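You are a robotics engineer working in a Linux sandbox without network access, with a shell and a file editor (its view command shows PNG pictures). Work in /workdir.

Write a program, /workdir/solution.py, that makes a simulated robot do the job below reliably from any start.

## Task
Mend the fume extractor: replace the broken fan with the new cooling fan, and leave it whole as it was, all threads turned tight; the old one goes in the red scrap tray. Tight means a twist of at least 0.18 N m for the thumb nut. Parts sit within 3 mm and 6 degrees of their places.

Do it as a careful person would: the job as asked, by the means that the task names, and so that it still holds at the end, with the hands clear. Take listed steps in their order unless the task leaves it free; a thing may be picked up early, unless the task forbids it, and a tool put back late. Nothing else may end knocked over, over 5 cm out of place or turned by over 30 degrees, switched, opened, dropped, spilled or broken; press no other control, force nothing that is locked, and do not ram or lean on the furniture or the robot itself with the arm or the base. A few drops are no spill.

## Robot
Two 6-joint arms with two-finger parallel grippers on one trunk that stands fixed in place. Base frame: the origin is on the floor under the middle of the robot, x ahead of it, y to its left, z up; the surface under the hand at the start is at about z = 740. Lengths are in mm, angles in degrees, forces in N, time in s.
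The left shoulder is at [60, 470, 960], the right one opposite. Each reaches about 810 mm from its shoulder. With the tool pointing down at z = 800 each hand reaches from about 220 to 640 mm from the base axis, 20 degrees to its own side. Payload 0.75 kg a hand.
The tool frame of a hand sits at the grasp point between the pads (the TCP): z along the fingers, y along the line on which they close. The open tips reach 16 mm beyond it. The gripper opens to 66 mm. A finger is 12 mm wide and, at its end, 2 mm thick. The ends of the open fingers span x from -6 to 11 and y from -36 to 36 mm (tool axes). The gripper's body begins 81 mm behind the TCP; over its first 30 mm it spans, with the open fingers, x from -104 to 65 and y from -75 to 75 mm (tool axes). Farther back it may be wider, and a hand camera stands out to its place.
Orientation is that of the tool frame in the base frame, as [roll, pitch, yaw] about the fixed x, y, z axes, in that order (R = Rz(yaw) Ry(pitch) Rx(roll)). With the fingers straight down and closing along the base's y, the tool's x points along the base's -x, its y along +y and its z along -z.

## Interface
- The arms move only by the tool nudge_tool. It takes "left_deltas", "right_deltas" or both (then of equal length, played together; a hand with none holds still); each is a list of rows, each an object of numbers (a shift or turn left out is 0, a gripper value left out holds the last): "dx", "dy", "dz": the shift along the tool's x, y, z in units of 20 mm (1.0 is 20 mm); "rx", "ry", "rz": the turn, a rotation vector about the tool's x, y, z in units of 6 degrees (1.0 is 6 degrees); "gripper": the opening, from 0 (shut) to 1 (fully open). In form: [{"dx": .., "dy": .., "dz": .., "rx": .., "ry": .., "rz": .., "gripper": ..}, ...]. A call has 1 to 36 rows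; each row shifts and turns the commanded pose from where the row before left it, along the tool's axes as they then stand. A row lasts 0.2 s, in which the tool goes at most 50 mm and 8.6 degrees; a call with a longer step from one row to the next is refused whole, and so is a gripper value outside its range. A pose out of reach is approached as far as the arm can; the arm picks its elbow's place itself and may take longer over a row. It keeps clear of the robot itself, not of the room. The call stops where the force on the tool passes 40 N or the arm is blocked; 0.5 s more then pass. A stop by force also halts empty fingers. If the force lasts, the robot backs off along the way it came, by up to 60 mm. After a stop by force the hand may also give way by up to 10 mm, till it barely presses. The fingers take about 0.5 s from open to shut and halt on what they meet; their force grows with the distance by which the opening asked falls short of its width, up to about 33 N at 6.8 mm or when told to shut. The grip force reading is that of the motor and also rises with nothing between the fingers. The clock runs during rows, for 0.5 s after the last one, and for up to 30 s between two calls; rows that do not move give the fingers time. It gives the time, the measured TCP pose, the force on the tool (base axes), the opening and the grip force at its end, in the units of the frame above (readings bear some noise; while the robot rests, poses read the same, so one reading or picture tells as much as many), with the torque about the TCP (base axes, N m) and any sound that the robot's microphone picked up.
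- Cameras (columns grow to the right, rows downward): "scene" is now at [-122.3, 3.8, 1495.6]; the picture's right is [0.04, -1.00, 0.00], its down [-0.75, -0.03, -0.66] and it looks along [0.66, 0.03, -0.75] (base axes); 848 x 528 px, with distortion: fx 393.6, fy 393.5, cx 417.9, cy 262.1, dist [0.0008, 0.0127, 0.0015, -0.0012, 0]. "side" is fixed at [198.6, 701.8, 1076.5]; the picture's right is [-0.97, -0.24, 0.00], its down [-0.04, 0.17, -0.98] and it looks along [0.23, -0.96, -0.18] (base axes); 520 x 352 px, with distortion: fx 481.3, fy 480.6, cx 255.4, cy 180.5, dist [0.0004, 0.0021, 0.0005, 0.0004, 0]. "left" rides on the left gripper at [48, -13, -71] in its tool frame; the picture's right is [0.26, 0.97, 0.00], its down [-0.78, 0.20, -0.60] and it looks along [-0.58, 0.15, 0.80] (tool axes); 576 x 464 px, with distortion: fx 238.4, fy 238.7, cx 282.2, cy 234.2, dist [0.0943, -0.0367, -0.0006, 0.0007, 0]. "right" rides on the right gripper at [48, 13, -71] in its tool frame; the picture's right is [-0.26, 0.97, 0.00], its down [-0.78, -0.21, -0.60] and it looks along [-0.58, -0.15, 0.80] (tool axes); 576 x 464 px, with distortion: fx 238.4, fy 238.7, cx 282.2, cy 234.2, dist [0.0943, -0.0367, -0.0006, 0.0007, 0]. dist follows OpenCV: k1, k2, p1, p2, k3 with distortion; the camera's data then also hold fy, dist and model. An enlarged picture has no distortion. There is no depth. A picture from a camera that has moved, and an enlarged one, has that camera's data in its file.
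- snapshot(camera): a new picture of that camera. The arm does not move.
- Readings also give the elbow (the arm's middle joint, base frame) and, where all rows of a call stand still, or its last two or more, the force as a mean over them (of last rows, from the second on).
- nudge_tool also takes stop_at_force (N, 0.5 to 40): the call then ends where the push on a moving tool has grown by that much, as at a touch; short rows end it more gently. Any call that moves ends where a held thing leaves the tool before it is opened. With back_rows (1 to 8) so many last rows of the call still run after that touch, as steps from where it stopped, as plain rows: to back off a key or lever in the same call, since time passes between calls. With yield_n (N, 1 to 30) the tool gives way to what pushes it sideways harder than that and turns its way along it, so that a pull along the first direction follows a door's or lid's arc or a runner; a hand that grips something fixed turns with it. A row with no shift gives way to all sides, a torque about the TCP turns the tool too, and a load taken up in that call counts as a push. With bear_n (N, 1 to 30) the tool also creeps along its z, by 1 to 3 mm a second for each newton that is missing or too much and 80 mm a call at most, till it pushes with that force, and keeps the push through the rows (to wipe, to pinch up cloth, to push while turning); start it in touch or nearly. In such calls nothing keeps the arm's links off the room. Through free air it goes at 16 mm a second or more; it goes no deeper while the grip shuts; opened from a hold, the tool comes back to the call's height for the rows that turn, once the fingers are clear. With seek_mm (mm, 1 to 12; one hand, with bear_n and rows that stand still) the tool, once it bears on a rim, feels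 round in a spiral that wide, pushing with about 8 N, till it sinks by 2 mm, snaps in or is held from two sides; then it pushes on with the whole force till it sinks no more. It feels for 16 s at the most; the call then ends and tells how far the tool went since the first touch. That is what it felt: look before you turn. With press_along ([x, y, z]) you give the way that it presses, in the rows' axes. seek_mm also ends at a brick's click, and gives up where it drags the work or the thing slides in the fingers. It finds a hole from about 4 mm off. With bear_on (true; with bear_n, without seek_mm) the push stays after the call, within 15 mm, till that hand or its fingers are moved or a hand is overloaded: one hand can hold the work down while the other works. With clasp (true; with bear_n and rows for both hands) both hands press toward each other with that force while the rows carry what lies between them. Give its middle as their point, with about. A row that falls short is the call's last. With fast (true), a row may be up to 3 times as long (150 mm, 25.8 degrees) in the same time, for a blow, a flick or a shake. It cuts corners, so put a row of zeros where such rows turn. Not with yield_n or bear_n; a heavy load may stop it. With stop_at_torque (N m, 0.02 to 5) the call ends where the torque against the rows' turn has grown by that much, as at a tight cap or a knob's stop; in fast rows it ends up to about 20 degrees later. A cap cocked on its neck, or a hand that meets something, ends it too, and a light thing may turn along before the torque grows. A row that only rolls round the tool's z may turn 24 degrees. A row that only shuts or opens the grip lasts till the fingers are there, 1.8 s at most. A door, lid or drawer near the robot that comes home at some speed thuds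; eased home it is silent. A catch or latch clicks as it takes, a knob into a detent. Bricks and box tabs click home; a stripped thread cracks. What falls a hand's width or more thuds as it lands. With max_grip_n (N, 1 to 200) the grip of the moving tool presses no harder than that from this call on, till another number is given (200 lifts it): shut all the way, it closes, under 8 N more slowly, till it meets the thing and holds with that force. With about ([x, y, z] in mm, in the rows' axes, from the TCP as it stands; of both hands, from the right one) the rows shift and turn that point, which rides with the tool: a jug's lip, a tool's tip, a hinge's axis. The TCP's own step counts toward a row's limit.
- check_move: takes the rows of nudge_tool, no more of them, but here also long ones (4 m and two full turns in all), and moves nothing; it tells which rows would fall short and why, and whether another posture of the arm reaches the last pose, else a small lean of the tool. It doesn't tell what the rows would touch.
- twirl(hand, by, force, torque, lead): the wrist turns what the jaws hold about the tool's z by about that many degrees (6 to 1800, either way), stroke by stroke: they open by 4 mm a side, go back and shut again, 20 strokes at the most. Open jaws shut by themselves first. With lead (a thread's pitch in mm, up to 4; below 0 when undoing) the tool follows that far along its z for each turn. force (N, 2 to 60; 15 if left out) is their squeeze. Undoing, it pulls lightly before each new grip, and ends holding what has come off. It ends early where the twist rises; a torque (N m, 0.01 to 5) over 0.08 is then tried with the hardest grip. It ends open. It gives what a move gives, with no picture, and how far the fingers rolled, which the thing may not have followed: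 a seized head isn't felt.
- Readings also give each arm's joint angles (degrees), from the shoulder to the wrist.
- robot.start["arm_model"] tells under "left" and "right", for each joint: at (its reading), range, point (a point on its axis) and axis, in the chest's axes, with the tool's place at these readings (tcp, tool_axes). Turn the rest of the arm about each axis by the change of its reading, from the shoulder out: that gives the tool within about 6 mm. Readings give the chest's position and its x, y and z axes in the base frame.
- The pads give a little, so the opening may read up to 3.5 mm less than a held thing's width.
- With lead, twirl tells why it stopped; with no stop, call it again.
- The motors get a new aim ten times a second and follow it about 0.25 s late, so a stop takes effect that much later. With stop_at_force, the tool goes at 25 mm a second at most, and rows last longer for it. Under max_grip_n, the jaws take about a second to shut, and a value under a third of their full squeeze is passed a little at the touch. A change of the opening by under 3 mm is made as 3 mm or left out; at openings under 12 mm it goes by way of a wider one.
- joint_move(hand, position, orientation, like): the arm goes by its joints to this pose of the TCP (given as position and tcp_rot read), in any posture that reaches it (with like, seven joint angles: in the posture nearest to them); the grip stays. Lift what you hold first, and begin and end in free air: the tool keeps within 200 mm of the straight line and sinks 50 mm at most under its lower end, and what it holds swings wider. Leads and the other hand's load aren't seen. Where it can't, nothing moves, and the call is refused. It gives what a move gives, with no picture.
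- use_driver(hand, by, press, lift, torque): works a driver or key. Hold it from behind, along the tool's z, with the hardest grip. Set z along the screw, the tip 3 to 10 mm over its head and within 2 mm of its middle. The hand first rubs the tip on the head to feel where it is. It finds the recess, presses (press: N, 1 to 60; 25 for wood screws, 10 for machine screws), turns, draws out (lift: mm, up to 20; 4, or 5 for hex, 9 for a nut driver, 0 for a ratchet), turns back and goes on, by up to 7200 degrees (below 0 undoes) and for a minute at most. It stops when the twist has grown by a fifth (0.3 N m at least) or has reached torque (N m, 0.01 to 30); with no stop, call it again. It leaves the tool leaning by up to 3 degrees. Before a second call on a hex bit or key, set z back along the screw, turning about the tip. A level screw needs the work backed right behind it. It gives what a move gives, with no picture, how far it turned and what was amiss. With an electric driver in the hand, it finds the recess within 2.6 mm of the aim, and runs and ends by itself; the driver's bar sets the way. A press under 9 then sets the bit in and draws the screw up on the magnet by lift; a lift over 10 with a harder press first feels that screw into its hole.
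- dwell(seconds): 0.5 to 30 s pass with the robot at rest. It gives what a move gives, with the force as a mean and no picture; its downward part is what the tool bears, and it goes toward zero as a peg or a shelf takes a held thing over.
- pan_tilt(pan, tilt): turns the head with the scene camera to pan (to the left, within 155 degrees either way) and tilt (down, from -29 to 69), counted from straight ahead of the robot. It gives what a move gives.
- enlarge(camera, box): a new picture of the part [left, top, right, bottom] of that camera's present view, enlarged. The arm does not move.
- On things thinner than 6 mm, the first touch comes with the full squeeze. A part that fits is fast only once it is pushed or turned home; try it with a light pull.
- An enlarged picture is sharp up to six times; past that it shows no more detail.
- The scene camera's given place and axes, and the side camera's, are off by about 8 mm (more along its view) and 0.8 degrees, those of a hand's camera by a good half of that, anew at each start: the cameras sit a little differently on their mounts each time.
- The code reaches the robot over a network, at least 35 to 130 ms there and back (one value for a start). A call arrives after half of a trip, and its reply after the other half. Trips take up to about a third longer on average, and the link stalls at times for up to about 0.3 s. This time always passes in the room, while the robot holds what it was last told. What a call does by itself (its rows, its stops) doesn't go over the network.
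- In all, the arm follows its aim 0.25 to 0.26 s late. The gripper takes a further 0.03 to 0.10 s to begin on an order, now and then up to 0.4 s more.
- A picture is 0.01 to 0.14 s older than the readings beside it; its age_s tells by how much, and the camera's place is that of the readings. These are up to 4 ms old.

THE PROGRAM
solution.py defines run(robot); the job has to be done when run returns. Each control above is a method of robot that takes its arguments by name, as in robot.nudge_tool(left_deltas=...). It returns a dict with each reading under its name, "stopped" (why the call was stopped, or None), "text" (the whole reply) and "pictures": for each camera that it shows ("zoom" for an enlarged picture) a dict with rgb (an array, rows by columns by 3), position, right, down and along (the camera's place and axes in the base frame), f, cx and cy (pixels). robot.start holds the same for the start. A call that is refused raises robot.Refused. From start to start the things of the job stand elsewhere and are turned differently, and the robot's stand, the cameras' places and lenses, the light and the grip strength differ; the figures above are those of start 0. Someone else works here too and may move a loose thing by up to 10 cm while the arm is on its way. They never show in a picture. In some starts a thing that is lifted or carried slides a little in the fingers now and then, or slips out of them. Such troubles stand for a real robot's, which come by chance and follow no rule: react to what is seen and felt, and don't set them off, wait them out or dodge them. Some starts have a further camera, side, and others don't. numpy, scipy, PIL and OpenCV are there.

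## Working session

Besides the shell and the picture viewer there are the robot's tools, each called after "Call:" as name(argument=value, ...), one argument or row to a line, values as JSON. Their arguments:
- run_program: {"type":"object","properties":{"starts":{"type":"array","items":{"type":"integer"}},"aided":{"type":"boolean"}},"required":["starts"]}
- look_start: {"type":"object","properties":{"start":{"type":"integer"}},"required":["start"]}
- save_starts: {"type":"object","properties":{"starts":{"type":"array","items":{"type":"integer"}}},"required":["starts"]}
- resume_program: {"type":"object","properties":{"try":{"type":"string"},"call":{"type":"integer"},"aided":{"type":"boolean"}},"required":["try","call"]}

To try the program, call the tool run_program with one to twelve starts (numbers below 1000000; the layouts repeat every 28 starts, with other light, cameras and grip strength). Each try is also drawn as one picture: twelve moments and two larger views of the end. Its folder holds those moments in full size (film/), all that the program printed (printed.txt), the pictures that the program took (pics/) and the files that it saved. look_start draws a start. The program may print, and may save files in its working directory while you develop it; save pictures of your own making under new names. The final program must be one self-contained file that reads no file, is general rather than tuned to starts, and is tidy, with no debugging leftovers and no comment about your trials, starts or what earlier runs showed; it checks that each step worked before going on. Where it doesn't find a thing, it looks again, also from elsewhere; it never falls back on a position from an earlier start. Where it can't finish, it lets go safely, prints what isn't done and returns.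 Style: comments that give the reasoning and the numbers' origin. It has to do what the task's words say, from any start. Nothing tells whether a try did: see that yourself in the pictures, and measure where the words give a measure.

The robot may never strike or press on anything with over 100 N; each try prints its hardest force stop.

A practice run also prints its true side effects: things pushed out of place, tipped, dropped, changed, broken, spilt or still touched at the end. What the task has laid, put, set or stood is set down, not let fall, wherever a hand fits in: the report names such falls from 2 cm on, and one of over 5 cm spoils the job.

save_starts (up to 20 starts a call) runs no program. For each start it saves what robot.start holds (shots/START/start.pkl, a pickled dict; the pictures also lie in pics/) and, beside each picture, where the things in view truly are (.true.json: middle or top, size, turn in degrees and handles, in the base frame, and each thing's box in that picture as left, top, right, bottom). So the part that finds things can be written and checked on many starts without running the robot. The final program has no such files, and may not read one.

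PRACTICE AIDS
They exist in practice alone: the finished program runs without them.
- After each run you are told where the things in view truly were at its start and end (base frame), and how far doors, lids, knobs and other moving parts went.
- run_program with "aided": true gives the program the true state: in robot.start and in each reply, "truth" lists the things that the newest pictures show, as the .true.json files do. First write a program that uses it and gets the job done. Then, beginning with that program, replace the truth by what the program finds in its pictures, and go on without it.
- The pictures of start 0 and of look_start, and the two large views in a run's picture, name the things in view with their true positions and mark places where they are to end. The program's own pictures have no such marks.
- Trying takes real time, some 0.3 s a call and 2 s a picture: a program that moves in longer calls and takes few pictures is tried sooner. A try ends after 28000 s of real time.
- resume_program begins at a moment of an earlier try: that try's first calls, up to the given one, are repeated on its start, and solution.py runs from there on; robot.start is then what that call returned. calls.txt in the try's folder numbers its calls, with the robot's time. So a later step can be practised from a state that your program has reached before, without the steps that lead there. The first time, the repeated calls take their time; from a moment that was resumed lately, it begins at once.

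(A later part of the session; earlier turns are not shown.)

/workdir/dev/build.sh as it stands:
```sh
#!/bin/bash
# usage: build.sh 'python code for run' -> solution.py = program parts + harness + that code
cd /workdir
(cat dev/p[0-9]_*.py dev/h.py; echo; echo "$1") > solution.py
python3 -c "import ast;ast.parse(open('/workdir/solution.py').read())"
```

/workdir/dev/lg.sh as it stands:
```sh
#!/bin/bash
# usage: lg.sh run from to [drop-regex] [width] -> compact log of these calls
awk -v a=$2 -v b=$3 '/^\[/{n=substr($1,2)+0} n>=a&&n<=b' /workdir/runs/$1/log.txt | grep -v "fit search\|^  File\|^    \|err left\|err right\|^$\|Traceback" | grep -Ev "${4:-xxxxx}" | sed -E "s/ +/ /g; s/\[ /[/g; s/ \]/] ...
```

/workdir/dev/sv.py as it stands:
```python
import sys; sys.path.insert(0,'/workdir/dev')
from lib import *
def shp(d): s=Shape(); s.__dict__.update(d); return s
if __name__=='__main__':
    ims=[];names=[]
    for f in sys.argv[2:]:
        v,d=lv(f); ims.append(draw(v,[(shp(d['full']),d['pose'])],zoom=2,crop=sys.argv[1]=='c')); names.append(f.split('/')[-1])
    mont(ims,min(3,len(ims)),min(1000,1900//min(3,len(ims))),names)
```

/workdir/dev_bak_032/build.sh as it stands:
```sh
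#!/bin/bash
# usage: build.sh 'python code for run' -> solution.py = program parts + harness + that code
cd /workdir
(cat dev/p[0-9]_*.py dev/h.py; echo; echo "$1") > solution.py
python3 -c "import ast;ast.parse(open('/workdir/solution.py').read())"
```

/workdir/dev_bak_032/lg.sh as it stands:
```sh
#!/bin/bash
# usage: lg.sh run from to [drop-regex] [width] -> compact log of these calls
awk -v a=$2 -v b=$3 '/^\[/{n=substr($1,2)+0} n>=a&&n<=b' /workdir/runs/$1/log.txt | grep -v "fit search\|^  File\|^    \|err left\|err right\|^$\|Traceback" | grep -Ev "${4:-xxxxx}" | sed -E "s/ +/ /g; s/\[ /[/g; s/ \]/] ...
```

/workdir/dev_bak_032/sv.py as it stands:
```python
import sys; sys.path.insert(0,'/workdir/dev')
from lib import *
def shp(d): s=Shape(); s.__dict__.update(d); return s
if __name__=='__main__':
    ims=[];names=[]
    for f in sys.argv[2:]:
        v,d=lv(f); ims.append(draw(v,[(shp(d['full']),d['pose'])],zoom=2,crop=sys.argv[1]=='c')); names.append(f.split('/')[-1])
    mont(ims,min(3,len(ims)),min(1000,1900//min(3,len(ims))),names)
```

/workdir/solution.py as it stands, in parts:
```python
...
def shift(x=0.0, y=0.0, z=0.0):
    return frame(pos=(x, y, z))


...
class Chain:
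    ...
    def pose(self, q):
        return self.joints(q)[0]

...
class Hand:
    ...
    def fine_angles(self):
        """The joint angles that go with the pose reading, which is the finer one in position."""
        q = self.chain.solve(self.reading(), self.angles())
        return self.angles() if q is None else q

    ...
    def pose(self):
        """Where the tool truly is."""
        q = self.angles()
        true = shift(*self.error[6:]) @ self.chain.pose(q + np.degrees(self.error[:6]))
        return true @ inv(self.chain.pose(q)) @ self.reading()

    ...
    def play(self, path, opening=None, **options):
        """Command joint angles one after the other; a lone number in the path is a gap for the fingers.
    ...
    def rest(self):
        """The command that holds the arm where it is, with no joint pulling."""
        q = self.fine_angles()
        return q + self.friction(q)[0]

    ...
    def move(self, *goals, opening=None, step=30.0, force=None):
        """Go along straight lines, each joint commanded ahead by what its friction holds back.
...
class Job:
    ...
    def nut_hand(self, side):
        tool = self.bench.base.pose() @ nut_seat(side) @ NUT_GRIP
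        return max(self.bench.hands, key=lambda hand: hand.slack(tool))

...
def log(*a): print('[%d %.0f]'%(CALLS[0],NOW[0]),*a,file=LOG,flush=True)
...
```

View /workdir/pics/a.png

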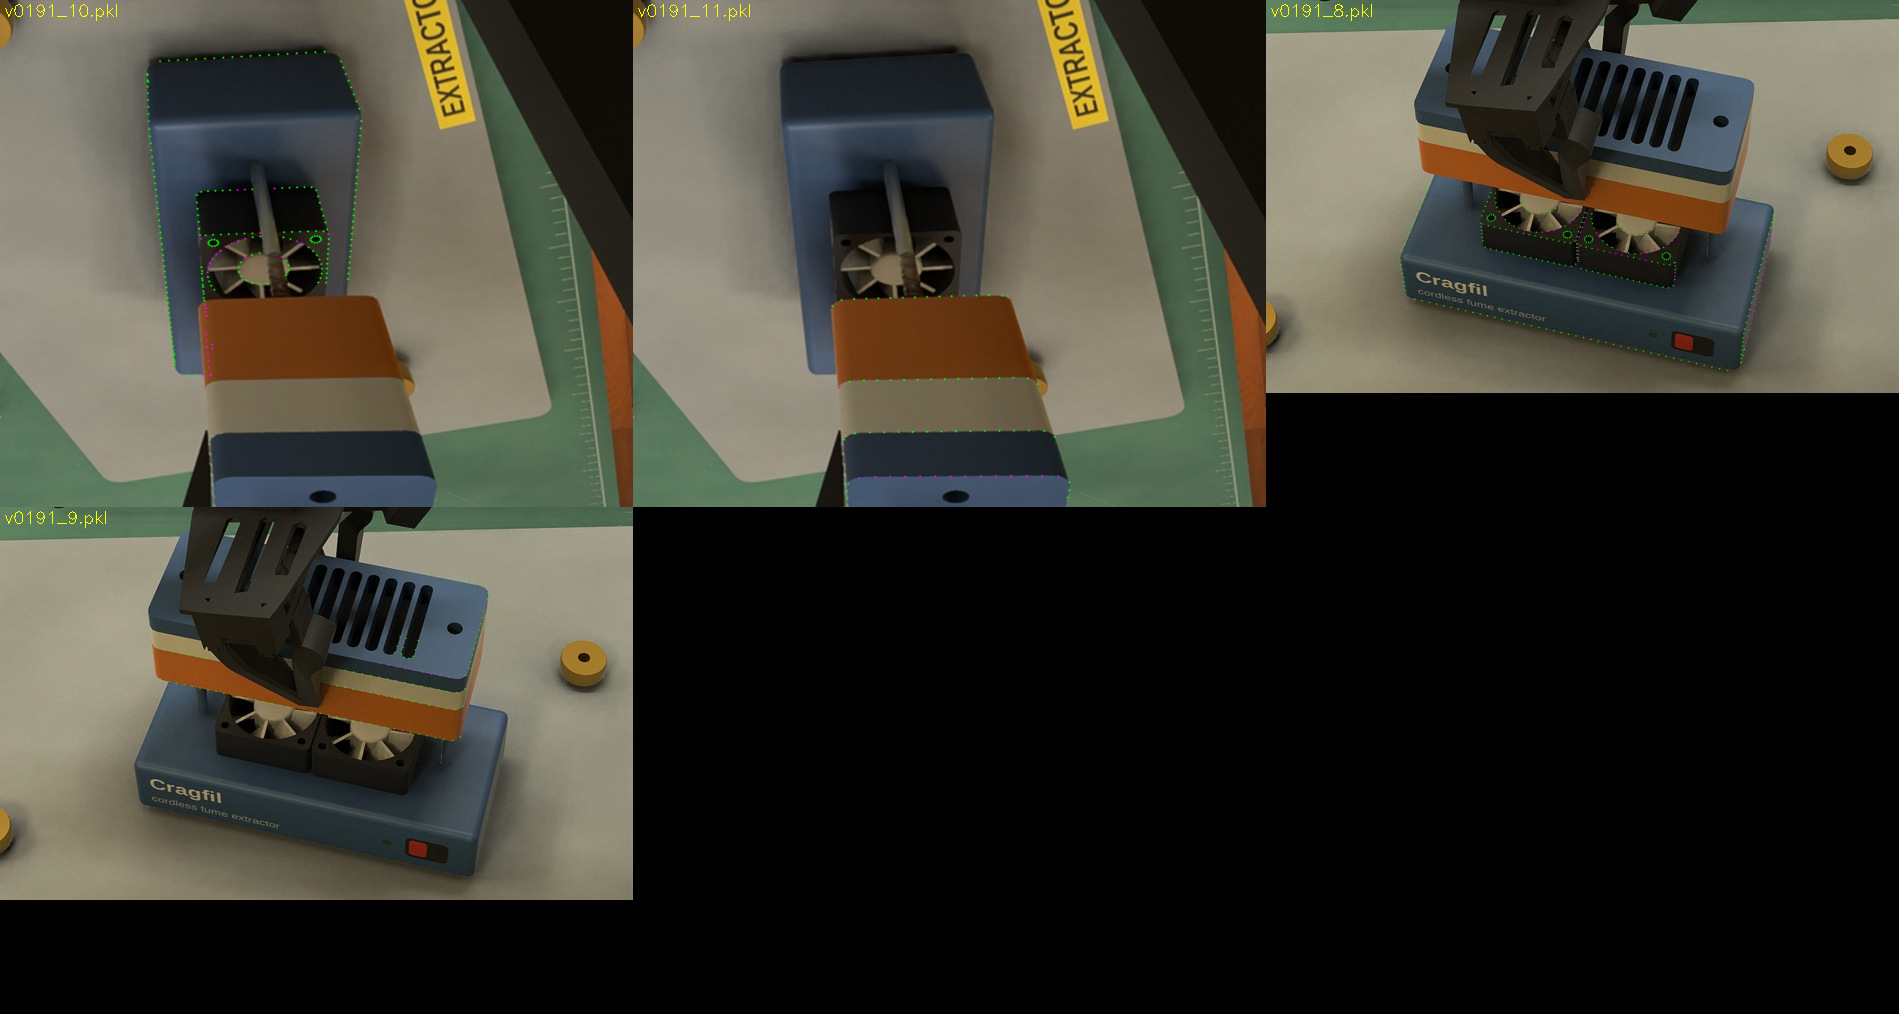

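```bash
cd /workdir; dev/lg.sh 031_start2 0 40 "" 200 | head -50; ls runs/031_start2; echo; dev/lg.sh 031_start1 96 116 "" 200
```

```text
0 STEP 0 find the things
2 l 15 [309.6 419.9 981.4] F [4.9 -0.6 0.2] Tz -0.02 gap 66.1 
4 r 12 [309.9 -420.5 981.] F [5.3 1.6 0.9] Tz -0.02 gap 66.1 
7 survey extractor
9 l 10 [66] [428.9 205.4 929.2] F [-6.7 2.7 0.1] Tz -0.02 gap 66.1 
10 fingers True [47.6 -8.4 -74.8 -31.1 -23.8 72.5]
11 fit look extractor 0.51 395 [21.7 -9.2 -15.5 -5.8 -5.6 -3.9]
11 let_go
<run_path>.Trouble: nudge_tool was refused: 1.0015151515151515 is not a number from 0 to 1
calls.txt
film
film.png
log.txt
pics
printed.txt
solution.py
v0011_1.pkl

96 l 29 [0, 38] [390.1 15.1 861.5] F [-3.3 4.8 -1.] Tz 0.01 gap 38.0 
97 fit look extractor 0.93 275 [0.8 0.3 0.2 0. 0. -0.1]
97 T nut[392,21,842]/-165/0
97 fit measure thumb nut 0.94 62 [-0.1 0.1 0.5 -0. 0. 0.]
97 LIFT 0.9
98 l 2 [390.1 16.7 861.6] F [1.2 -2.8 -1.1] Tz 0.0 gap 38.0 
99 l 29 [0, 38] [391. 15.5 865.4] F [2.4 -3.7 0.6] Tz -0.02 gap 38.5 
100 fit look extractor 0.94 297 [-0.2 -0.6 -0.1 -0. 0. -0.2]
100 T base[409,-42,797]/-75/0 shroud[409,-42,800]/-75/0 filter[409,-42,818]/-75/0 grille[409,-42,830]/-75/0 nut[392,21,843]/103/0 nut[339,-193,755]/96/0
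100 fit measure thumb nut 0.92 61 [-0.1 -0.1 1. 0.1 0.1 0.]
100 LIFT 1.9
101 l 2 [391. 17.5 864.2] F [3.8 -5.2 -1.8] Tz 0.01 gap 38.5 
102 l 29 [0, 38] [391.6 16.9 865.1] F [4.8 -6.5 -0.7] Tz 0.02 gap 38.5 
103 fit look extractor 0.95 298 [-0. -1.6 0.2 0. 0. -1.]
103 T base[411,-42,797]/-76/0 shroud[411,-41,800]/-76/0 filter[411,-41,818]/-76/0 grille[411,-41,830]/-76/0 nut[395,21,844]/6/0
103 fit measure thumb nut 0.97 64 [0.1 -0. 0.6 0.1 0.1 -0.]
103 LIFT 2.5
104 l 2 [394.4 18.6 864.3] F [-6. 8.2 -1.1] Tz -0.02 gap 38.5 
105 l 29 [0, 38] [395.2 17.7 865.6] F [4. -5.2 0.3] Tz 0.0 gap 38.2 
106 fit look extractor 0.94 303 [-0.1 -1.4 -0.3 0. -0.1 -1.]
106 T base[412,-41,797]/-77/0 shroud[412,-41,800]/-77/0 filter[412,-41,818]/-77/0 grille[412,-41,830]/-77/0 nut[397,22,845]/-73/0
106 fit measure thumb nut 0.97 64 [-0. -0.1 0.9 0. 0.1 -0.]
106 LIFT 3.4
107 l 2 [396.5 19. 865.6] F [-2.9 5. -1.7] Tz -0.02 gap 38.2 
108 l 29 [0, 38] [407.3 27.1 866.8] F [0.1 -0.2 0.1] Tz 0.01 gap 0.0 ['stopped in row 7 (left hand): the held thing left the tool
109 let_go
110 l 2 [38] [411.6 30.7 867.] F [0.2 1.4 -0.6] Tz -0.02 gap 38.0 
111 l 20 [300.2 411.2 984.7] F [4.6 -1.3 -0.2] Tz 0.0 gap 38.0 
112 r 2 [38] [290.9 -429.3 976.6] F [-1.3 -0.6 0.6] Tz 0.01 gap 37.5 
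112 survey
113 fit survey extractor 0.90 594 [0. -2.7 -0.1 0.3 0.2 0.]
113 fit survey scrap tray 0.74 60 [0.5 1. -0.6 0.9 0.3 -0.3]
113 fit survey new fan 0.85 191 [-0.3 0.1 0.5 0. 0.1 -0.]
113 fit survey thumb nut 0.88 58 [-1.9 0.5 -0.6 0.4 0.1 -0.]
114 l 29 [38] [395.9 19.2 909.5] F [-6.2 8.6 -1.1] Tz -0.02 gap 38.0 
115 fit look extractor 0.91 420 [-0.6 3.2 -0.1 0.6 0.1 0.5]
115 T base[412,-41,797]/-76/0 shroud[413,-41,800]/-76/0 filter[412,-41,818]/-76/0 grille[413,-41,830]/-76/0 nut[396,22,845]/-76/0
116 l 5 [395.2 18.9 880.9] F [0.5 -1.1 0.9] Tz -0.03 gap 38.0 
```

```bash
cd /workdir; dev/lg.sh 031_start20 240 300 "" 200 | head -50; ls runs/031_start20
```

```text
240 l 14 [38] [365.2 184.3 894.9] F [5. -5.5 -1.5] Tz 0.05 gap 38.0 
241 l 7 [364.5 185.9 815.6] F [0.1 -0.2 2.4] Tz -0.03 gap 38.0 
242 fit look thumb nut 0.87 54 [9.9 2.2 4.1 0.9 -3.3 -1.2]
243 l 5 [367.8 179. 785.2] F [0.4 -0.1 2.2] Tz -0.06 gap 38.0 
244 l 2 [369.2 180.4 785.5] F [-0.9 2. -0.8] Tz 0.02 gap 38.0 
245 fit look thumb nut 0.95 63 [0.5 0.2 -0.4 -0.4 -0.1 -0.]
246 l 2 [370.8 179.7 785.3] F [-0.6 0.2 -0.8] Tz 0.01 gap 38.0 
247 l 4 [368.8 179.4 767.8] F [2. -1. 2.8] Tz -0.02 gap 38.0 
248 l 2 [0] [369.1 179.4 767.7] F [2.1 -1.3 0.7] Tz 0.0 gap 24.8 
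248 lift left
249 l 6 [369.4 178.8 783.] F [0.5 0.8 -4.3] Tz -0.06 gap 24.8 
250 fit look thumb nut 0.95 54 [0.7 -0. 0.1 -0.2 0. 0.]
250 T nut[369,176,770]/54/0
251 l 15 [431.6 67.1 894.8] F [-7.2 8.4 -1.4] Tz 0.03 gap 24.8 
252 l 3 [431. 66. 876.2] F [-0.4 1.1 1.6] Tz 0.0 gap 24.8 
253 fit look thumb nut 0.91 52 [-0.1 -0.4 0.4 -0.5 -0. 0.2]
253 fit look extractor 0.88 185 [1.9 11.1 -5.4 2.7 0.4 -0.1]
253 T nut[430,62,864]/6/1
253 land left
254 l 5 [429.2 67.9 865.9] F [4.1 -4.5 12.2] Tz -0.01 gap 24.8 
255 l 3 [428.9 68.4 866.] F [0.5 -1.3 8.8] Tz 0.02 gap 24.8 
256 l 3 [428.9 68.4 866.] F [4.9 -6.6 11.6] Tz -0.01 gap 24.8 
257 fit look thumb nut 0.82 47 [-0.1 -0. -0.1 -1.5 0.6 -0.]
257 fit look extractor 0.89 159 [-0.6 0.6 0.5 -0.1 0.2 -0.1]
257 T nut[427,65,854]/6/4
258 l 3 [428. 69.3 866.] F [7.4 -7.5 3.2] Tz 0.0 gap 24.8 
259 l 3 [428. 69.6 866.] F [-0.7 1. 9.] Tz 0.03 gap 24.8 
260 l 3 [428.1 69.6 865.9] F [2. -3. 15.1] Tz 0.01 gap 24.8 
261 fit look thumb nut 0.82 47 [0. -0.3 0.3 -0.4 -0.2 0.]
261 fit look extractor 0.88 155 [-0.2 0.1 1. -0.5 0.3 -0.1]
261 T nut[427,66,854]/6/3
262 l 6 [430. 68.3 862.5] F [4.8 -5.4 14.] Tz -0.04 gap 24.4 
263 fit look thumb nut 0.58 31 [-0.6 -3.5 2.7 1.8 0.5 -0.]
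263 fit look extractor 0.89 163 [-0.2 0. 0.5 -0.3 0.3 -0.1]
263 T nut[429,64,852]/14/23
264 l 4 [435. 69. 854.2] F [-1.1 0.4 1.5] Tz 0.01 gap 23.2 ['the left tool went since the first touch: [4.7, 1.1, -7.9]', 'stopped in row 4 (left hand): it sank and bears again, or is held from two si
266 fit look thumb nut 0.50 26 [-0.1 0.3 -1.7 -7.2 3.3 0.]
266 let_go
266 choose thumb nut ('left', 'lean 1', [array([464. , 166.7, 748. , 1.9])])
266 set_down left
267 l 19 [467.4 167.3 887.9] F [5.9 -3.4 -1.9] Tz -0.01 gap 23.2 
268 l 8 [464.1 169.8 777.4] F [0.7 -0.8 1.4] Tz 0.01 gap 23.2 
269 fit look thumb nut 0.46 23 [-0.1 0.5 -1.9 -6.7 4.2 -0.]
<run_path>.Trouble: the thumb nut doesn't sit in the hand as it did
calls.txt
ck1.pk
ck2.pk
ck3.pk
ck4.pk
ck5.pk
ck6.pk
ck7.pk
ck8.pk
ck9.pk
film
film.png
log.txt
pics
printed.txt
solution.py
v0145_1.pkl
v0168_2.pkl
v0207_3.pkl
v0263_4.pkl
v0266_5.pkl
v0269_6.pkl
```

```bash
cd /workdir; cat runs/031_start1/printed.txt | head; dev/lg.sh 031_start1 84 96 " T " 200; python3 dev/sv.py n runs/031_start2/v0011_1.pkl
dev/build.sh '
def run(robot):
    job,k=load_job(robot,"031_start1/ck3.pk"); bench=job.bench; side=1; nut=bench.nuts[side]; hand=job.nut_hand(side)
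    job.reach_nut(hand,side,-STROKE); hand.place(job.stroke_start(hand,nut,-STROKE),tries=2); job.nut_lift(hand,side); hand.place(job.stroke_start(hand,nut,-STROKE),tries=2)
    def see(tag):
        v=hand.view(); f=sight(v,NUT,NUT,nut.pose(),8,[5,5,3,.5,.5,0])
        log("W",tag,"nut in tool",(inv(hand.pose())@f.pose)[:3,3],"%.2f"%f.share,"read",np.array(hand.read("position")),"lag",np.round(hand.aim-hand.fine_angles(),2),"gap",hand.gap(),"tilt %.1f"%tilt_of(hand.pose()), np.array(hand.read("wrist_force")))
    aim=hand.rest(); see("start")
    for a in range(50,301,50): hand.play([hand.rolled(aim,-a)]); see("open %d"%a)
    hand.play([aim]); see("back")
    for grip in (FIRM,GENTLE):
        hand.play([aim,0],max_grip_n=grip); see("shut")
        for a in range(50,301,50): hand.play([hand.rolled(aim,-a)]); see("shut %d"%a)
        hand.play([38]); see("opened"); hand.play([aim]); see("back")
        job.nut_lift(hand,side); hand.place(job.stroke_start(hand,nut,-STROKE),tries=2); aim=hand.rest(); see("placed")
'
```

```text
1@18 2@31 3@77   ! 108 ['stopped in row 7 (left hand): the held thing left the tool; the commanded pose is now the measured one']
Trying again, since the left hand was stopped: stopped in row 7 (left hand): the held thing left the tool; the commanded pose is now the measured one.
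4@148 5@166 6@169 7@188 8@222   ! 243 ['stops so far: 1, the hardest at 40 N', 'stopped in row 12 (left hand): the force on the tool passed its limit at 40 N (the readings are from after the stop); 
Trying again, since the left hand was stopped: stopped in row 12 (left hand): the force on the tool passed its limit at 40 N (the readings are from after the stop); the commanded pose is now the measured one.
  ! 245 ['stops so far: 1, the hardest at 40 N']
  ! 246 ['stops so far: 1, the hardest at 40 N']
  ! 248 ['stops so far: 1, the hardest at 40 N']
  ! 249 ['stops so far: 1, the hardest at 40 N']
  ! 250 ['stops so far: 1, the hardest at 40 N']
  ! 251 ['stops so far: 1, the hardest at 40 N']
84 l 2 [392.7 14.1 866.1] F [-0.1 -0.4 -3.4] Tz -0.01 gap 38.0 
85 l 29 [0, 38] [393.1 13.7 867.5] F [-4.2 4.5 -0.1] Tz -0.01 gap 38.0 
86 fit look extractor 0.93 330 [0.3 0.2 -0.1 0. 0. 0.1]
86 fit measure thumb nut 0.91 60 [-0.1 -0.1 0.1 0.1 0.1 0.]
86 LIFT 0.5
87 l 2 [390.9 16. 862.9] F [7.5 -10.7 -0.5] Tz 0.01 gap 38.0 
88 l 2 [390.9 16.9 864.1] F [-3.1 4.1 -1.6] Tz 0.0 gap 38.0 
89 l 29 [0, 38] [392.1 16.3 866.4] F [2.7 -4.7 0.7] Tz -0.02 gap 38.0 
90 fit look extractor 0.93 323 [0. -0.2 -0.1 -0. 0. 0.]
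90 fit measure thumb nut 0.91 60 [0.1 0.1 -0.2 0.2 0.1 -0.]
90 LIFT 0.3
91 l 2 [390.8 17.8 859.4] F [3.6 -4. 1.3] Tz -0.03 gap 38.0 
92 l 2 [391.4 15.7 864.5] F [-3.6 3.3 -1.7] Tz 0.0 gap 38.0 
93 l 29 [0, 38] [392.3 15.5 867.3] F [1.1 -1.5 0.7] Tz -0.02 gap 38.0 
94 fit look extractor 0.94 331 [-0.3 -0. 0.1 0. -0. 0.1]
94 fit measure thumb nut 0.91 60 [0. 0. 0.1 0.1 0.1 0.]
94 LIFT 0.4
95 l 2 [391. 16.6 860.2] F [1.8 -1.2 1.8] Tz 0.04 gap 38.0 
96 l 29 [0, 38] [390.1 15.1 861.5] F [-3.3 4.8 -1.] Tz 0.01 gap 38.0 
```

View /workdir/pics/a.png

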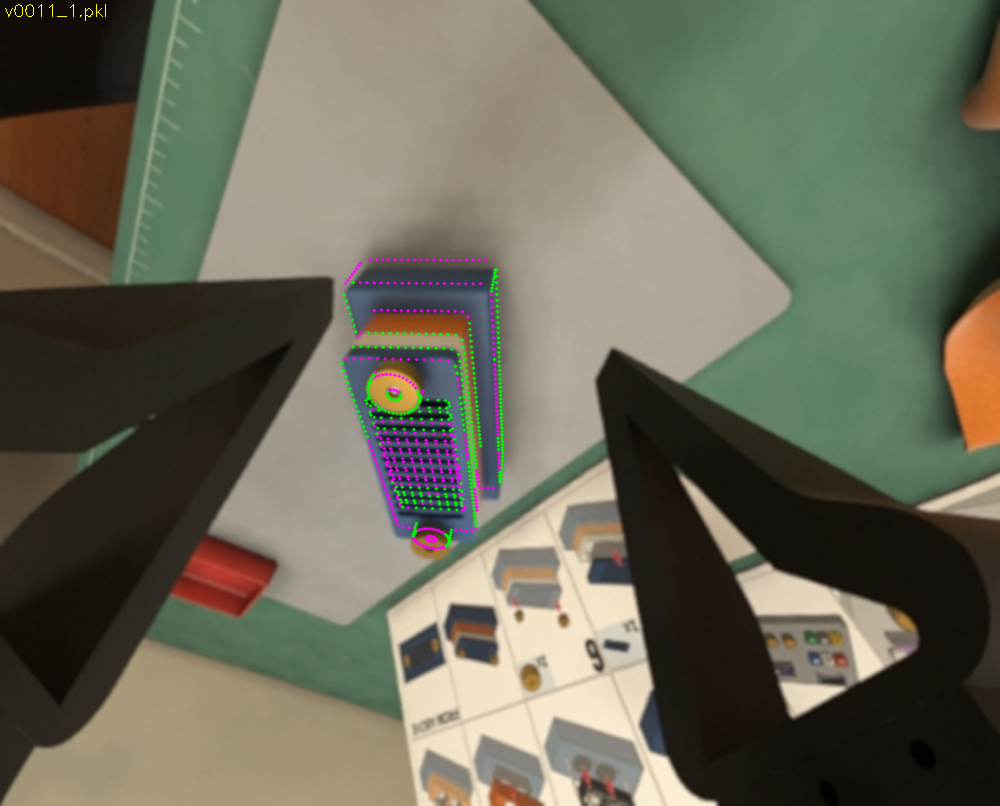

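```bash
cd /workdir; cat >> solution.py <<'EOF'
_run=run
def run(robot):
    import types
    keep={}
    global load_job
    _lj=load_job
    def lj(*a):
        keep['j']=_lj(*a); return keep['j']
    load_job=lj
    _run(robot); job=keep['j'][0]; hand=job.nut_hand(1)
    hand.move(shift(z=60)@hand.pose(),step=10); hand.play([hand.rest()])
    for j in (1,2,4):
        for way,n in ((1,14),(-1,22),(1,22),(-1,12)):
            out=[]; st={1:0.15,2:0.1,4:0.08}[j]
            for k in range(n):
                a=hand.aim.copy(); a[j]+=way*st; hand.play([a]); out.append('%.2f'%(hand.aim-hand.fine_angles())[j])
            log('J',j,way,' '.join(out))
    for j in (1,2):
      for rate in (0.1,0.3,0.6):
        out=[]
        for way in (1,-1,1,-1):
            a=hand.aim.copy(); n=int(3.6/rate); hand.play([a+np.eye(6)[j]*way*rate*(k+1) for k in range(n)]); out.append('%.2f'%(hand.aim-hand.fine_angles())[j])
        log('J ramp',j,rate,' '.join(out))
EOF
```

```text
(no output)
```

Call:
resume_program(
  try="031_start1",
  call=77,
  aided=true,
)

```text
start 1: the program ran to its end; ended at 481 s after 303 calls; force stops 0; side effects: none; picture: runs/034_start1/film.png
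truly, at the start (base frame, mm): fume extractor base middle [461.0, -62.0, 797.0], turned -101.0 degrees; cooling fan middle [300.0, -72.0, 758.0], turned 40.0 degrees; fan shroud middle [461.0, -62.0, 800.0], turned -101.0 degrees; carbon filter middle [461.0, -62.0, 818.0], turned -101.0 degrees; intake grille middle [461.0, -62.0, 830.0], turned -101.0 degrees; thumb nut middle [473.0, 1.0, 842.0], turned -101.0 degrees; thumb nut middle [449.0, -126.0, 842.0], turned -101.0 degrees; red scrap tray top [503.0, -264.0, 752.0], turned -89.0 degrees; grey parts board middle [437.0, -21.0, 744.0], turned -89.0 degrees; red scrap tray middle [503.0, -264.0, 763.0], turned -89.0 degrees; fume extractor leaflet middle [713.0, -31.0, 873.0], turned -89.0 degrees
truly, at the end (base frame, mm): fume extractor base middle [410.0, -42.0, 797.0], turned -75.0 degrees; cooling fan middle [300.0, -72.0, 758.0], turned 40.0 degrees; fan shroud middle [410.0, -42.0, 800.0], turned -75.0 degrees; carbon filter middle [410.0, -42.0, 818.0], turned -75.0 degrees; intake grille middle [410.0, -42.0, 830.0], turned -75.0 degrees; thumb nut middle [393.0, 20.0, 843.0], turned 161.0 degrees; thumb nut middle [339.0, -193.0, 755.0], turned 96.0 degrees; red scrap tray top [503.0, -264.0, 752.0], turned -89.0 degrees; grey parts board middle [438.0, -21.0, 744.0], turned -89.0 degrees; fume extractor leaflet middle [713.0, -31.0, 873.0], turned -89.0 degrees; red scrap tray middle [503.0, -264.0, 763.0], turned -89.0 degrees
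```

```bash
cd /workdir; dev/lg.sh 034_start1 0 900 "" 220 | grep -E " W | J |LIFT|stopped"
```

```text
82 LIFT 0.3
85 LIFT 0.2
88 W start nut in tool [0.3 -0.1 19.5] 0.95 read [390.1 16.9 860.] lag [0. -2. -0.5 0.1 0.3 0.1] gap 38.0 tilt 0.1 [7. -9.8 0.]
90 W open 50 nut in tool [0.6 -0.5 21.7] 0.88 read [390.6 17.3 861.5] lag [0.1 -1.2 -0.6 0.1 -0.1 0.] gap 38.0 tilt 0.2 [-3.5 4.2 -2.3]
92 W open 100 nut in tool [2.5 0.1 20.7] 0.82 read [390.4 17.2 861.] lag [0.1 -1.2 -0.6 -0. -0. 0.4] gap 38.0 tilt 0.2 [-3.5 3.8 -3.]
94 W open 150 nut in tool [3.9 1.4 24.] 0.83 read [391. 16. 863.7] lag [0. -1.3 -0.1 0.1 -0.4 0.3] gap 38.0 tilt 0.4 [-3.2 2.6 -1.5]
96 W open 200 nut in tool [3.2 4.5 22.4] 0.92 read [391. 15.2 862.9] lag [0.1 -1.3 -0.2 -0.2 0. 0.6] gap 38.0 tilt 0.6 [3. -4. -0.5]
98 W open 250 nut in tool [0.7 4.4 20.8] 0.79 read [390.8 15.6 862.] lag [0.1 -1.3 -0.4 -0.2 0.1 0.5] gap 38.0 tilt 0.5 [4.1 -5.1 0.9]
100 W open 300 nut in tool [-0.9 1.8 19.8] 0.85 read [390.1 16.5 860.4] lag [0. -1.2 -0.8 -0.1 0.4 0.2] gap 38.0 tilt 0.4 [3.2 -3.9 -0.4]
102 W back nut in tool [-0.5 -0.6 21.8] 0.94 read [390.7 16.4 862.7] lag [0.1 -1.2 -0.5 -0.1 0. -0.4] gap 38.0 tilt 0.4 [3.2 -3.1 -0.2]
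104 W shut nut in tool [-0.9 1.4 21.9] 0.85 read [391.8 17.4 862.6] lag [0.2 -1.3 -0.3 -0. -0.2 -0.2] gap 24.0 tilt 0.3 [1.8 -1. 0.5]
106 W shut 50 nut in tool [-4.4 1.8 23.5] 0.94 read [393.6 20.4 862.5] lag [0.5 -1.2 -0.5 0.2 -0.4 1.] gap 23.0 tilt 0.2 [1.8 0.9 5.2]
108 W shut 100 nut in tool [-4.3 1.8 22.8] 0.76 read [391.3 22.6 862.4] lag [0.4 -0.9 -1. 0.2 -0.9 0.6] gap 23.0 tilt 0.7 [-2.9 4.9 6.3]
110 W shut 150 nut in tool [-3.4 1.5 22.4] 0.79 read [388.3 21.1 862.3] lag [0.1 -0.9 -1. 0.1 -1. 0.4] gap 23.0 tilt 0.8 [-7.9 11.8 4.7]
112 W shut 200 nut in tool [-3.2 1.4 22.5] 0.90 read [387.3 18.5 862.7] lag [-0. -1. -0.8 -0.2 -0.8 0.5] gap 23.0 tilt 0.5 [-6.5 8.8 0.4]
114 W shut 250 nut in tool [-3.5 1.8 22.8] 0.79 read [388.3 15.5 862.9] lag [-0.2 -1.1 -0.6 -0.1 -0.1 0.5] gap 23.0 tilt 0.3 [-1.4 2.4 -0.3]
116 W shut 300 nut in tool [-3.5 1.7 22.6] 0.77 read [390.9 15.1 863.4] lag [0. -0.9 -0.8 -0.1 0.6 0.3] gap 23.0 tilt 0.9 [-1.2 0.7 0.1]
118 W opened nut in tool [-2.4 0.9 22.3] 0.83 read [390.4 15.6 863.4] lag [-0. -0.9 -0.8 -0.1 0.4 -0.] gap 38.0 tilt 0.7 [-1.9 2.9 -2.]
120 W back nut in tool [0.2 -1.7 23.] 0.89 read [390.6 15.9 864.5] lag [0. -1. -0.5 0.1 -0. -0.5] gap 38.0 tilt 0.6 [-0.1 -1.2 -1.4]
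121 LIFT 1.0
123 W placed nut in tool [0.6 -0.6 22.3] 0.91 read [391. 16.8 863.9] lag [-0.1 -0. -1.4 -0. 0.5 -0.1] gap 38.0 tilt 0.2 [-6.5 8.6 0.6]
125 W shut nut in tool [-0.1 1.1 22.8] 0.80 read [392.1 18.1 864.] lag [0.2 -1.3 -0.7 -0.1 0. 0.1] gap 23.5 tilt 0.1 [5.2 -6.1 1.8]
127 W shut 50 nut in tool [-1.2 1.3 24.] 0.83 read [392.6 19.2 863.8] lag [0.3 -1.3 -0.7 0.1 -0.1 0.7] gap 23.5 tilt 0.1 [0.2 1.3 2.5]
129 W shut 100 nut in tool [-1. 1.4 23.5] 0.79 read [391.4 19.9 863.8] lag [0.2 -1.3 -0.8 0.1 -0.5 0.5] gap 23.5 tilt 0.4 [-7. 8.4 -0.1]
131 W shut 150 nut in tool [0.1 1.3 23.2] 0.77 read [390.7 19.3 864.2] lag [0.1 -1.2 -0.8 0.1 -0.5 0.3] gap 23.5 tilt 0.3 [-6.6 7.9 0.3]
133 W shut 200 nut in tool [-0.2 1.5 24.] 0.82 read [390.6 18.6 864.5] lag [0.1 -1.3 -0.6 -0. -0.5 0.4] gap 23.5 tilt 0.3 [-0.9 1.5 -0.6]
135 W shut 250 nut in tool [0.6 1.4 22.8] 0.75 read [390.9 18.2 864.4] lag [0.1 -1.3 -0.6 -0.1 -0.4 0.5] gap 23.5 tilt 0.1 [4.1 -6. 2.7]
137 W shut 300 nut in tool [0.3 1.3 23.] 0.73 read [391.3 18.1 864.7] lag [0.1 -1.2 -0.7 -0.1 -0.1 0.6] gap 23.5 tilt 0.1 [-1.5 2. 0.1]
139 W opened nut in tool [0.4 1.9 23.1] 0.86 read [391.9 17.9 865.1] lag [0.1 -1.2 -0.6 0.1 -0.1 -0.1] gap 38.5 tilt 0.2 [-2.7 4.5 -0.3]
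141 W back nut in tool [-0.9 -0.7 25.7] 0.92 read [392.6 16.3 868.3] lag [0.1 -1.2 -0.1 0.1 -0.3 -0.4] gap 38.5 tilt 0.5 [-0.4 1.6 -0.5]
142 LIFT 2.2
144 W placed nut in tool [-0.2 -0.8 21.1] 0.94 read [392. 16.6 863.3] lag [-0.1 -0.2 -1.2 0. 0.5 -0.4] gap 38.5 tilt 0.1 [-5.4 6.5 -0.2]
160 J 1 1 -0.98 -0.83 -0.72 -0.51 -0.38 -0.58 -0.61 -0.57 -0.39 -0.30 -0.09 -0.30 -0.34 -0.34
182 J 1 -1 -0.56 -0.70 -0.77 -0.87 -1.02 -1.26 -1.43 -1.48 -1.74 -1.86 -1.97 -2.07 -2.22 -2.35 -2.41 -2.49 -1.97 -2.12 -2.12 -2.36 -2.16 -2.26
204 J 1 1 -2.11 -1.85 -1.70 -1.48 -1.45 -1.12 -1.03 -0.85 -0.75 -0.61 -0.66 -0.53 -0.47 -0.62 -0.48 -0.20 -0.35 -0.24 -0.40 -0.31 -0.21 -0.39
216 J 1 -1 -0.50 -0.70 -0.86 -0.96 -1.05 -1.27 -1.32 -1.58 -1.70 -1.81 -1.96 -2.14
230 J 2 1 -0.42 -0.27 -0.56 -0.40 -0.58 -0.44 -0.38 -0.31 -0.18 -0.56 -0.34 -0.26 -0.19 -0.06
252 J 2 -1 -0.14 -0.43 -0.21 -0.24 0.12 -0.16 -0.24 -0.29 -0.37 -0.23 -0.06 -0.16 -0.30 -0.45 -0.52 -0.04 -0.13 -0.21 -0.12 -0.28 -0.38 -0.63
274 J 2 1 -0.37 -0.23 -0.41 -0.29 -1.01 -0.32 -0.29 -0.03 -0.18 -0.61 -0.51 -0.49 -0.37 -0.27 -0.30 0.44 0.54 0.69 -0.05 -0.55 -0.40 -0.37
286 J 2 -1 -0.51 -0.64 -0.74 -0.52 -0.22 -0.27 0.08 -0.32 -0.47 -0.58 -0.23 -0.09
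300 J 4 1 -0.26 -0.18 -0.10 0.00 0.08 0.20 -0.32 -0.31 -0.23 -0.15 -0.09 0.05 0.06 -0.12
322 J 4 -1 -0.31 -0.34 -0.42 0.02 0.02 -0.04 -0.28 -0.40 -0.26 -0.31 -0.39 -0.47 -0.33 -0.41 -0.20 -0.30 -0.41 0.10 0.02 -0.15 -0.28 -0.40
344 J 4 1 -0.11 -0.04 0.03 0.15 0.21 0.33 0.41 0.32 0.38 0.43 -0.39 -0.58 -0.48 -0.40 -0.28 -0.02 0.06 0.49 0.59 -0.42 -0.36 -0.30
356 J 4 -1 -0.40 -0.48 -0.60 -0.05 -0.02 -0.08 -0.18 -0.18 -0.42 -0.52 -0.26 -0.34
360 J ramp 1 0.1 0.12 -2.47 0.12 -2.05
364 J ramp 1 0.3 -0.12 -2.72 -0.45 -2.17
368 J ramp 1 0.6 -0.70 -2.69 -0.45 -2.75
372 J ramp 2 0.1 0.16 -0.64 -0.17 0.44
376 J ramp 2 0.3 0.17 -0.12 -0.13 0.26
380 J ramp 2 0.6 0.58 -0.73 0.02 -0.71
```

```bash
cd /workdir; dev/lg.sh 031_start1 0 20 "" 200 | grep -v " T "; dev/build.sh '
def run(robot):
    global KEEP
    job,k=load_job(robot,"031_start1/ck3.pk"); bench=job.bench; side=1; nut=bench.nuts[side]; hand=job.nut_hand(side)
    job.travel(hand, shift(z=60) @ job.stroke_start(hand, nut, 0), 66); hand.play([hand.rest()])
    D=[]
    def rec(tag): D.append((tag,hand.aim.copy(),hand.angles(),hand.fine_angles(),hand.reading(),np.array(hand.read("wrist_force"))))
    for k in range(3): bench.link.call("dwell",seconds=0.5); rec("dwell")
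    for j in (1,2,4,3,0,5):
        for way,n in ((1,12),(-1,20),(1,20)) if j in (1,2,4) else ((1,8),(-1,12)):
            st={1:0.18,2:0.1,4:0.06,3:0.06,0:0.05,5:0.1}[j]
            for k in range(n):
                a=hand.aim.copy(); a[j]+=way*st; hand.play([a]); rec((j,way))
    V=[]
    for g in (66,38,24,0):
        hand.play([g]); r=robot.enlarge(camera="left",box=[150,110,430,300]); V.append((hand.gap(),r["pictures"]["zoom"]))
    pickle.dump((D,V,hand.mount,hand.chain.__dict__),open("id.pk","wb"))
'
```

```text
0 STEP 0 find the things
2 l 17 [309. 421.4 979.8] F [3.1 -2.2 1.] Tz 0.03 gap 66.0 
4 r 13 [309.4 -418.1 981.8] F [4.5 1.8 1.7] Tz -0.02 gap 66.0 
7 survey extractor
9 l 15 [66] [428.9 86.3 930.2] F [-7.3 6.8 -0.5] Tz 0.0 gap 66.0 
10 fingers True [44.6 -11.1 -67. -31.4 -23.9 72.8]
11 fit look extractor 0.84 663 [-14.4 11.7 8.6 -0.5 1.3 0.5]
12 l 15 [300.5 411.6 982.9] F [5.4 -1. 0.9] Tz -0.02 gap 66.0 
13 r 10 [66] [427.4 -192.9 927.8] F [-4.7 -4.3 -0.3] Tz -0.04 gap 66.0 
14 fingers True [51.4 13.6 -72.2 -25.7 -33.3 101.2]
15 fit look extractor 0.90 572 [-19. 8.4 -6.5 0.1 2.1 -2.2]
15 survey
16 r 12 [291.5 -428.3 978.6] F [4.2 1.3 -0.1] Tz -0.01 gap 66.0 
17 fit survey extractor 0.88 620 [0.1 -0.2 -0.1 0.3 0.1 -0.3]
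18 DONE extractor[477 -55 748 80] scrap[520 -256 748 91] cover[477 -55 788 80] new[315 -65 750 40] thumb[465 -119 835 80] thumb[488 9 835 80]
18 STEP 1 bring the extractor within reach
18 working [420. -30. 109.9]
18 slide
18 grasp right extractor
19 r 16 [66] [459.6 -89. 905.8] F [-8.2 -7.8 -1.6] Tz 0.01 gap 66.0 
20 fit look extractor 0.90 493 [-0.7 -0.1 -0.5 -0. -0. 0.3]
```

Call:
resume_program(
  try="031_start1",
  call=77,
  aided=true,
)

```text
start 1: the program ran to its end; ended at 340 s after 230 calls; force stops 0; side effects: none; picture: runs/035_start1/film.png
truly, at the start (base frame, mm): fume extractor base middle [461.0, -62.0, 797.0], turned -101.0 degrees; cooling fan middle [300.0, -72.0, 758.0], turned 40.0 degrees; fan shroud middle [461.0, -62.0, 800.0], turned -101.0 degrees; carbon filter middle [461.0, -62.0, 818.0], turned -101.0 degrees; intake grille middle [461.0, -62.0, 830.0], turned -101.0 degrees; thumb nut middle [473.0, 1.0, 842.0], turned -101.0 degrees; thumb nut middle [449.0, -126.0, 842.0], turned -101.0 degrees; red scrap tray top [503.0, -264.0, 752.0], turned -89.0 degrees; grey parts board middle [437.0, -21.0, 744.0], turned -89.0 degrees; red scrap tray middle [503.0, -264.0, 763.0], turned -89.0 degrees; fume extractor leaflet middle [713.0, -31.0, 873.0], turned -89.0 degrees
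truly, at the end (base frame, mm): fume extractor base middle [409.0, -42.0, 797.0], turned -74.0 degrees; cooling fan middle [300.0, -72.0, 758.0], turned 40.0 degrees; fan shroud middle [409.0, -42.0, 800.0], turned -74.0 degrees; carbon filter middle [409.0, -42.0, 818.0], turned -74.0 degrees; intake grille middle [409.0, -42.0, 830.0], turned -74.0 degrees; thumb nut middle [391.0, 20.0, 842.0], turned -74.0 degrees; thumb nut middle [338.0, -193.0, 755.0], turned 96.0 degrees; red scrap tray top [503.0, -264.0, 752.0], turned -89.0 degrees; grey parts board middle [437.0, -20.0, 744.0], turned -89.0 degrees; fume extractor leaflet middle [713.0, -31.0, 873.0], turned -89.0 degrees; red scrap tray middle [503.0, -264.0, 763.0], turned -89.0 degrees
```

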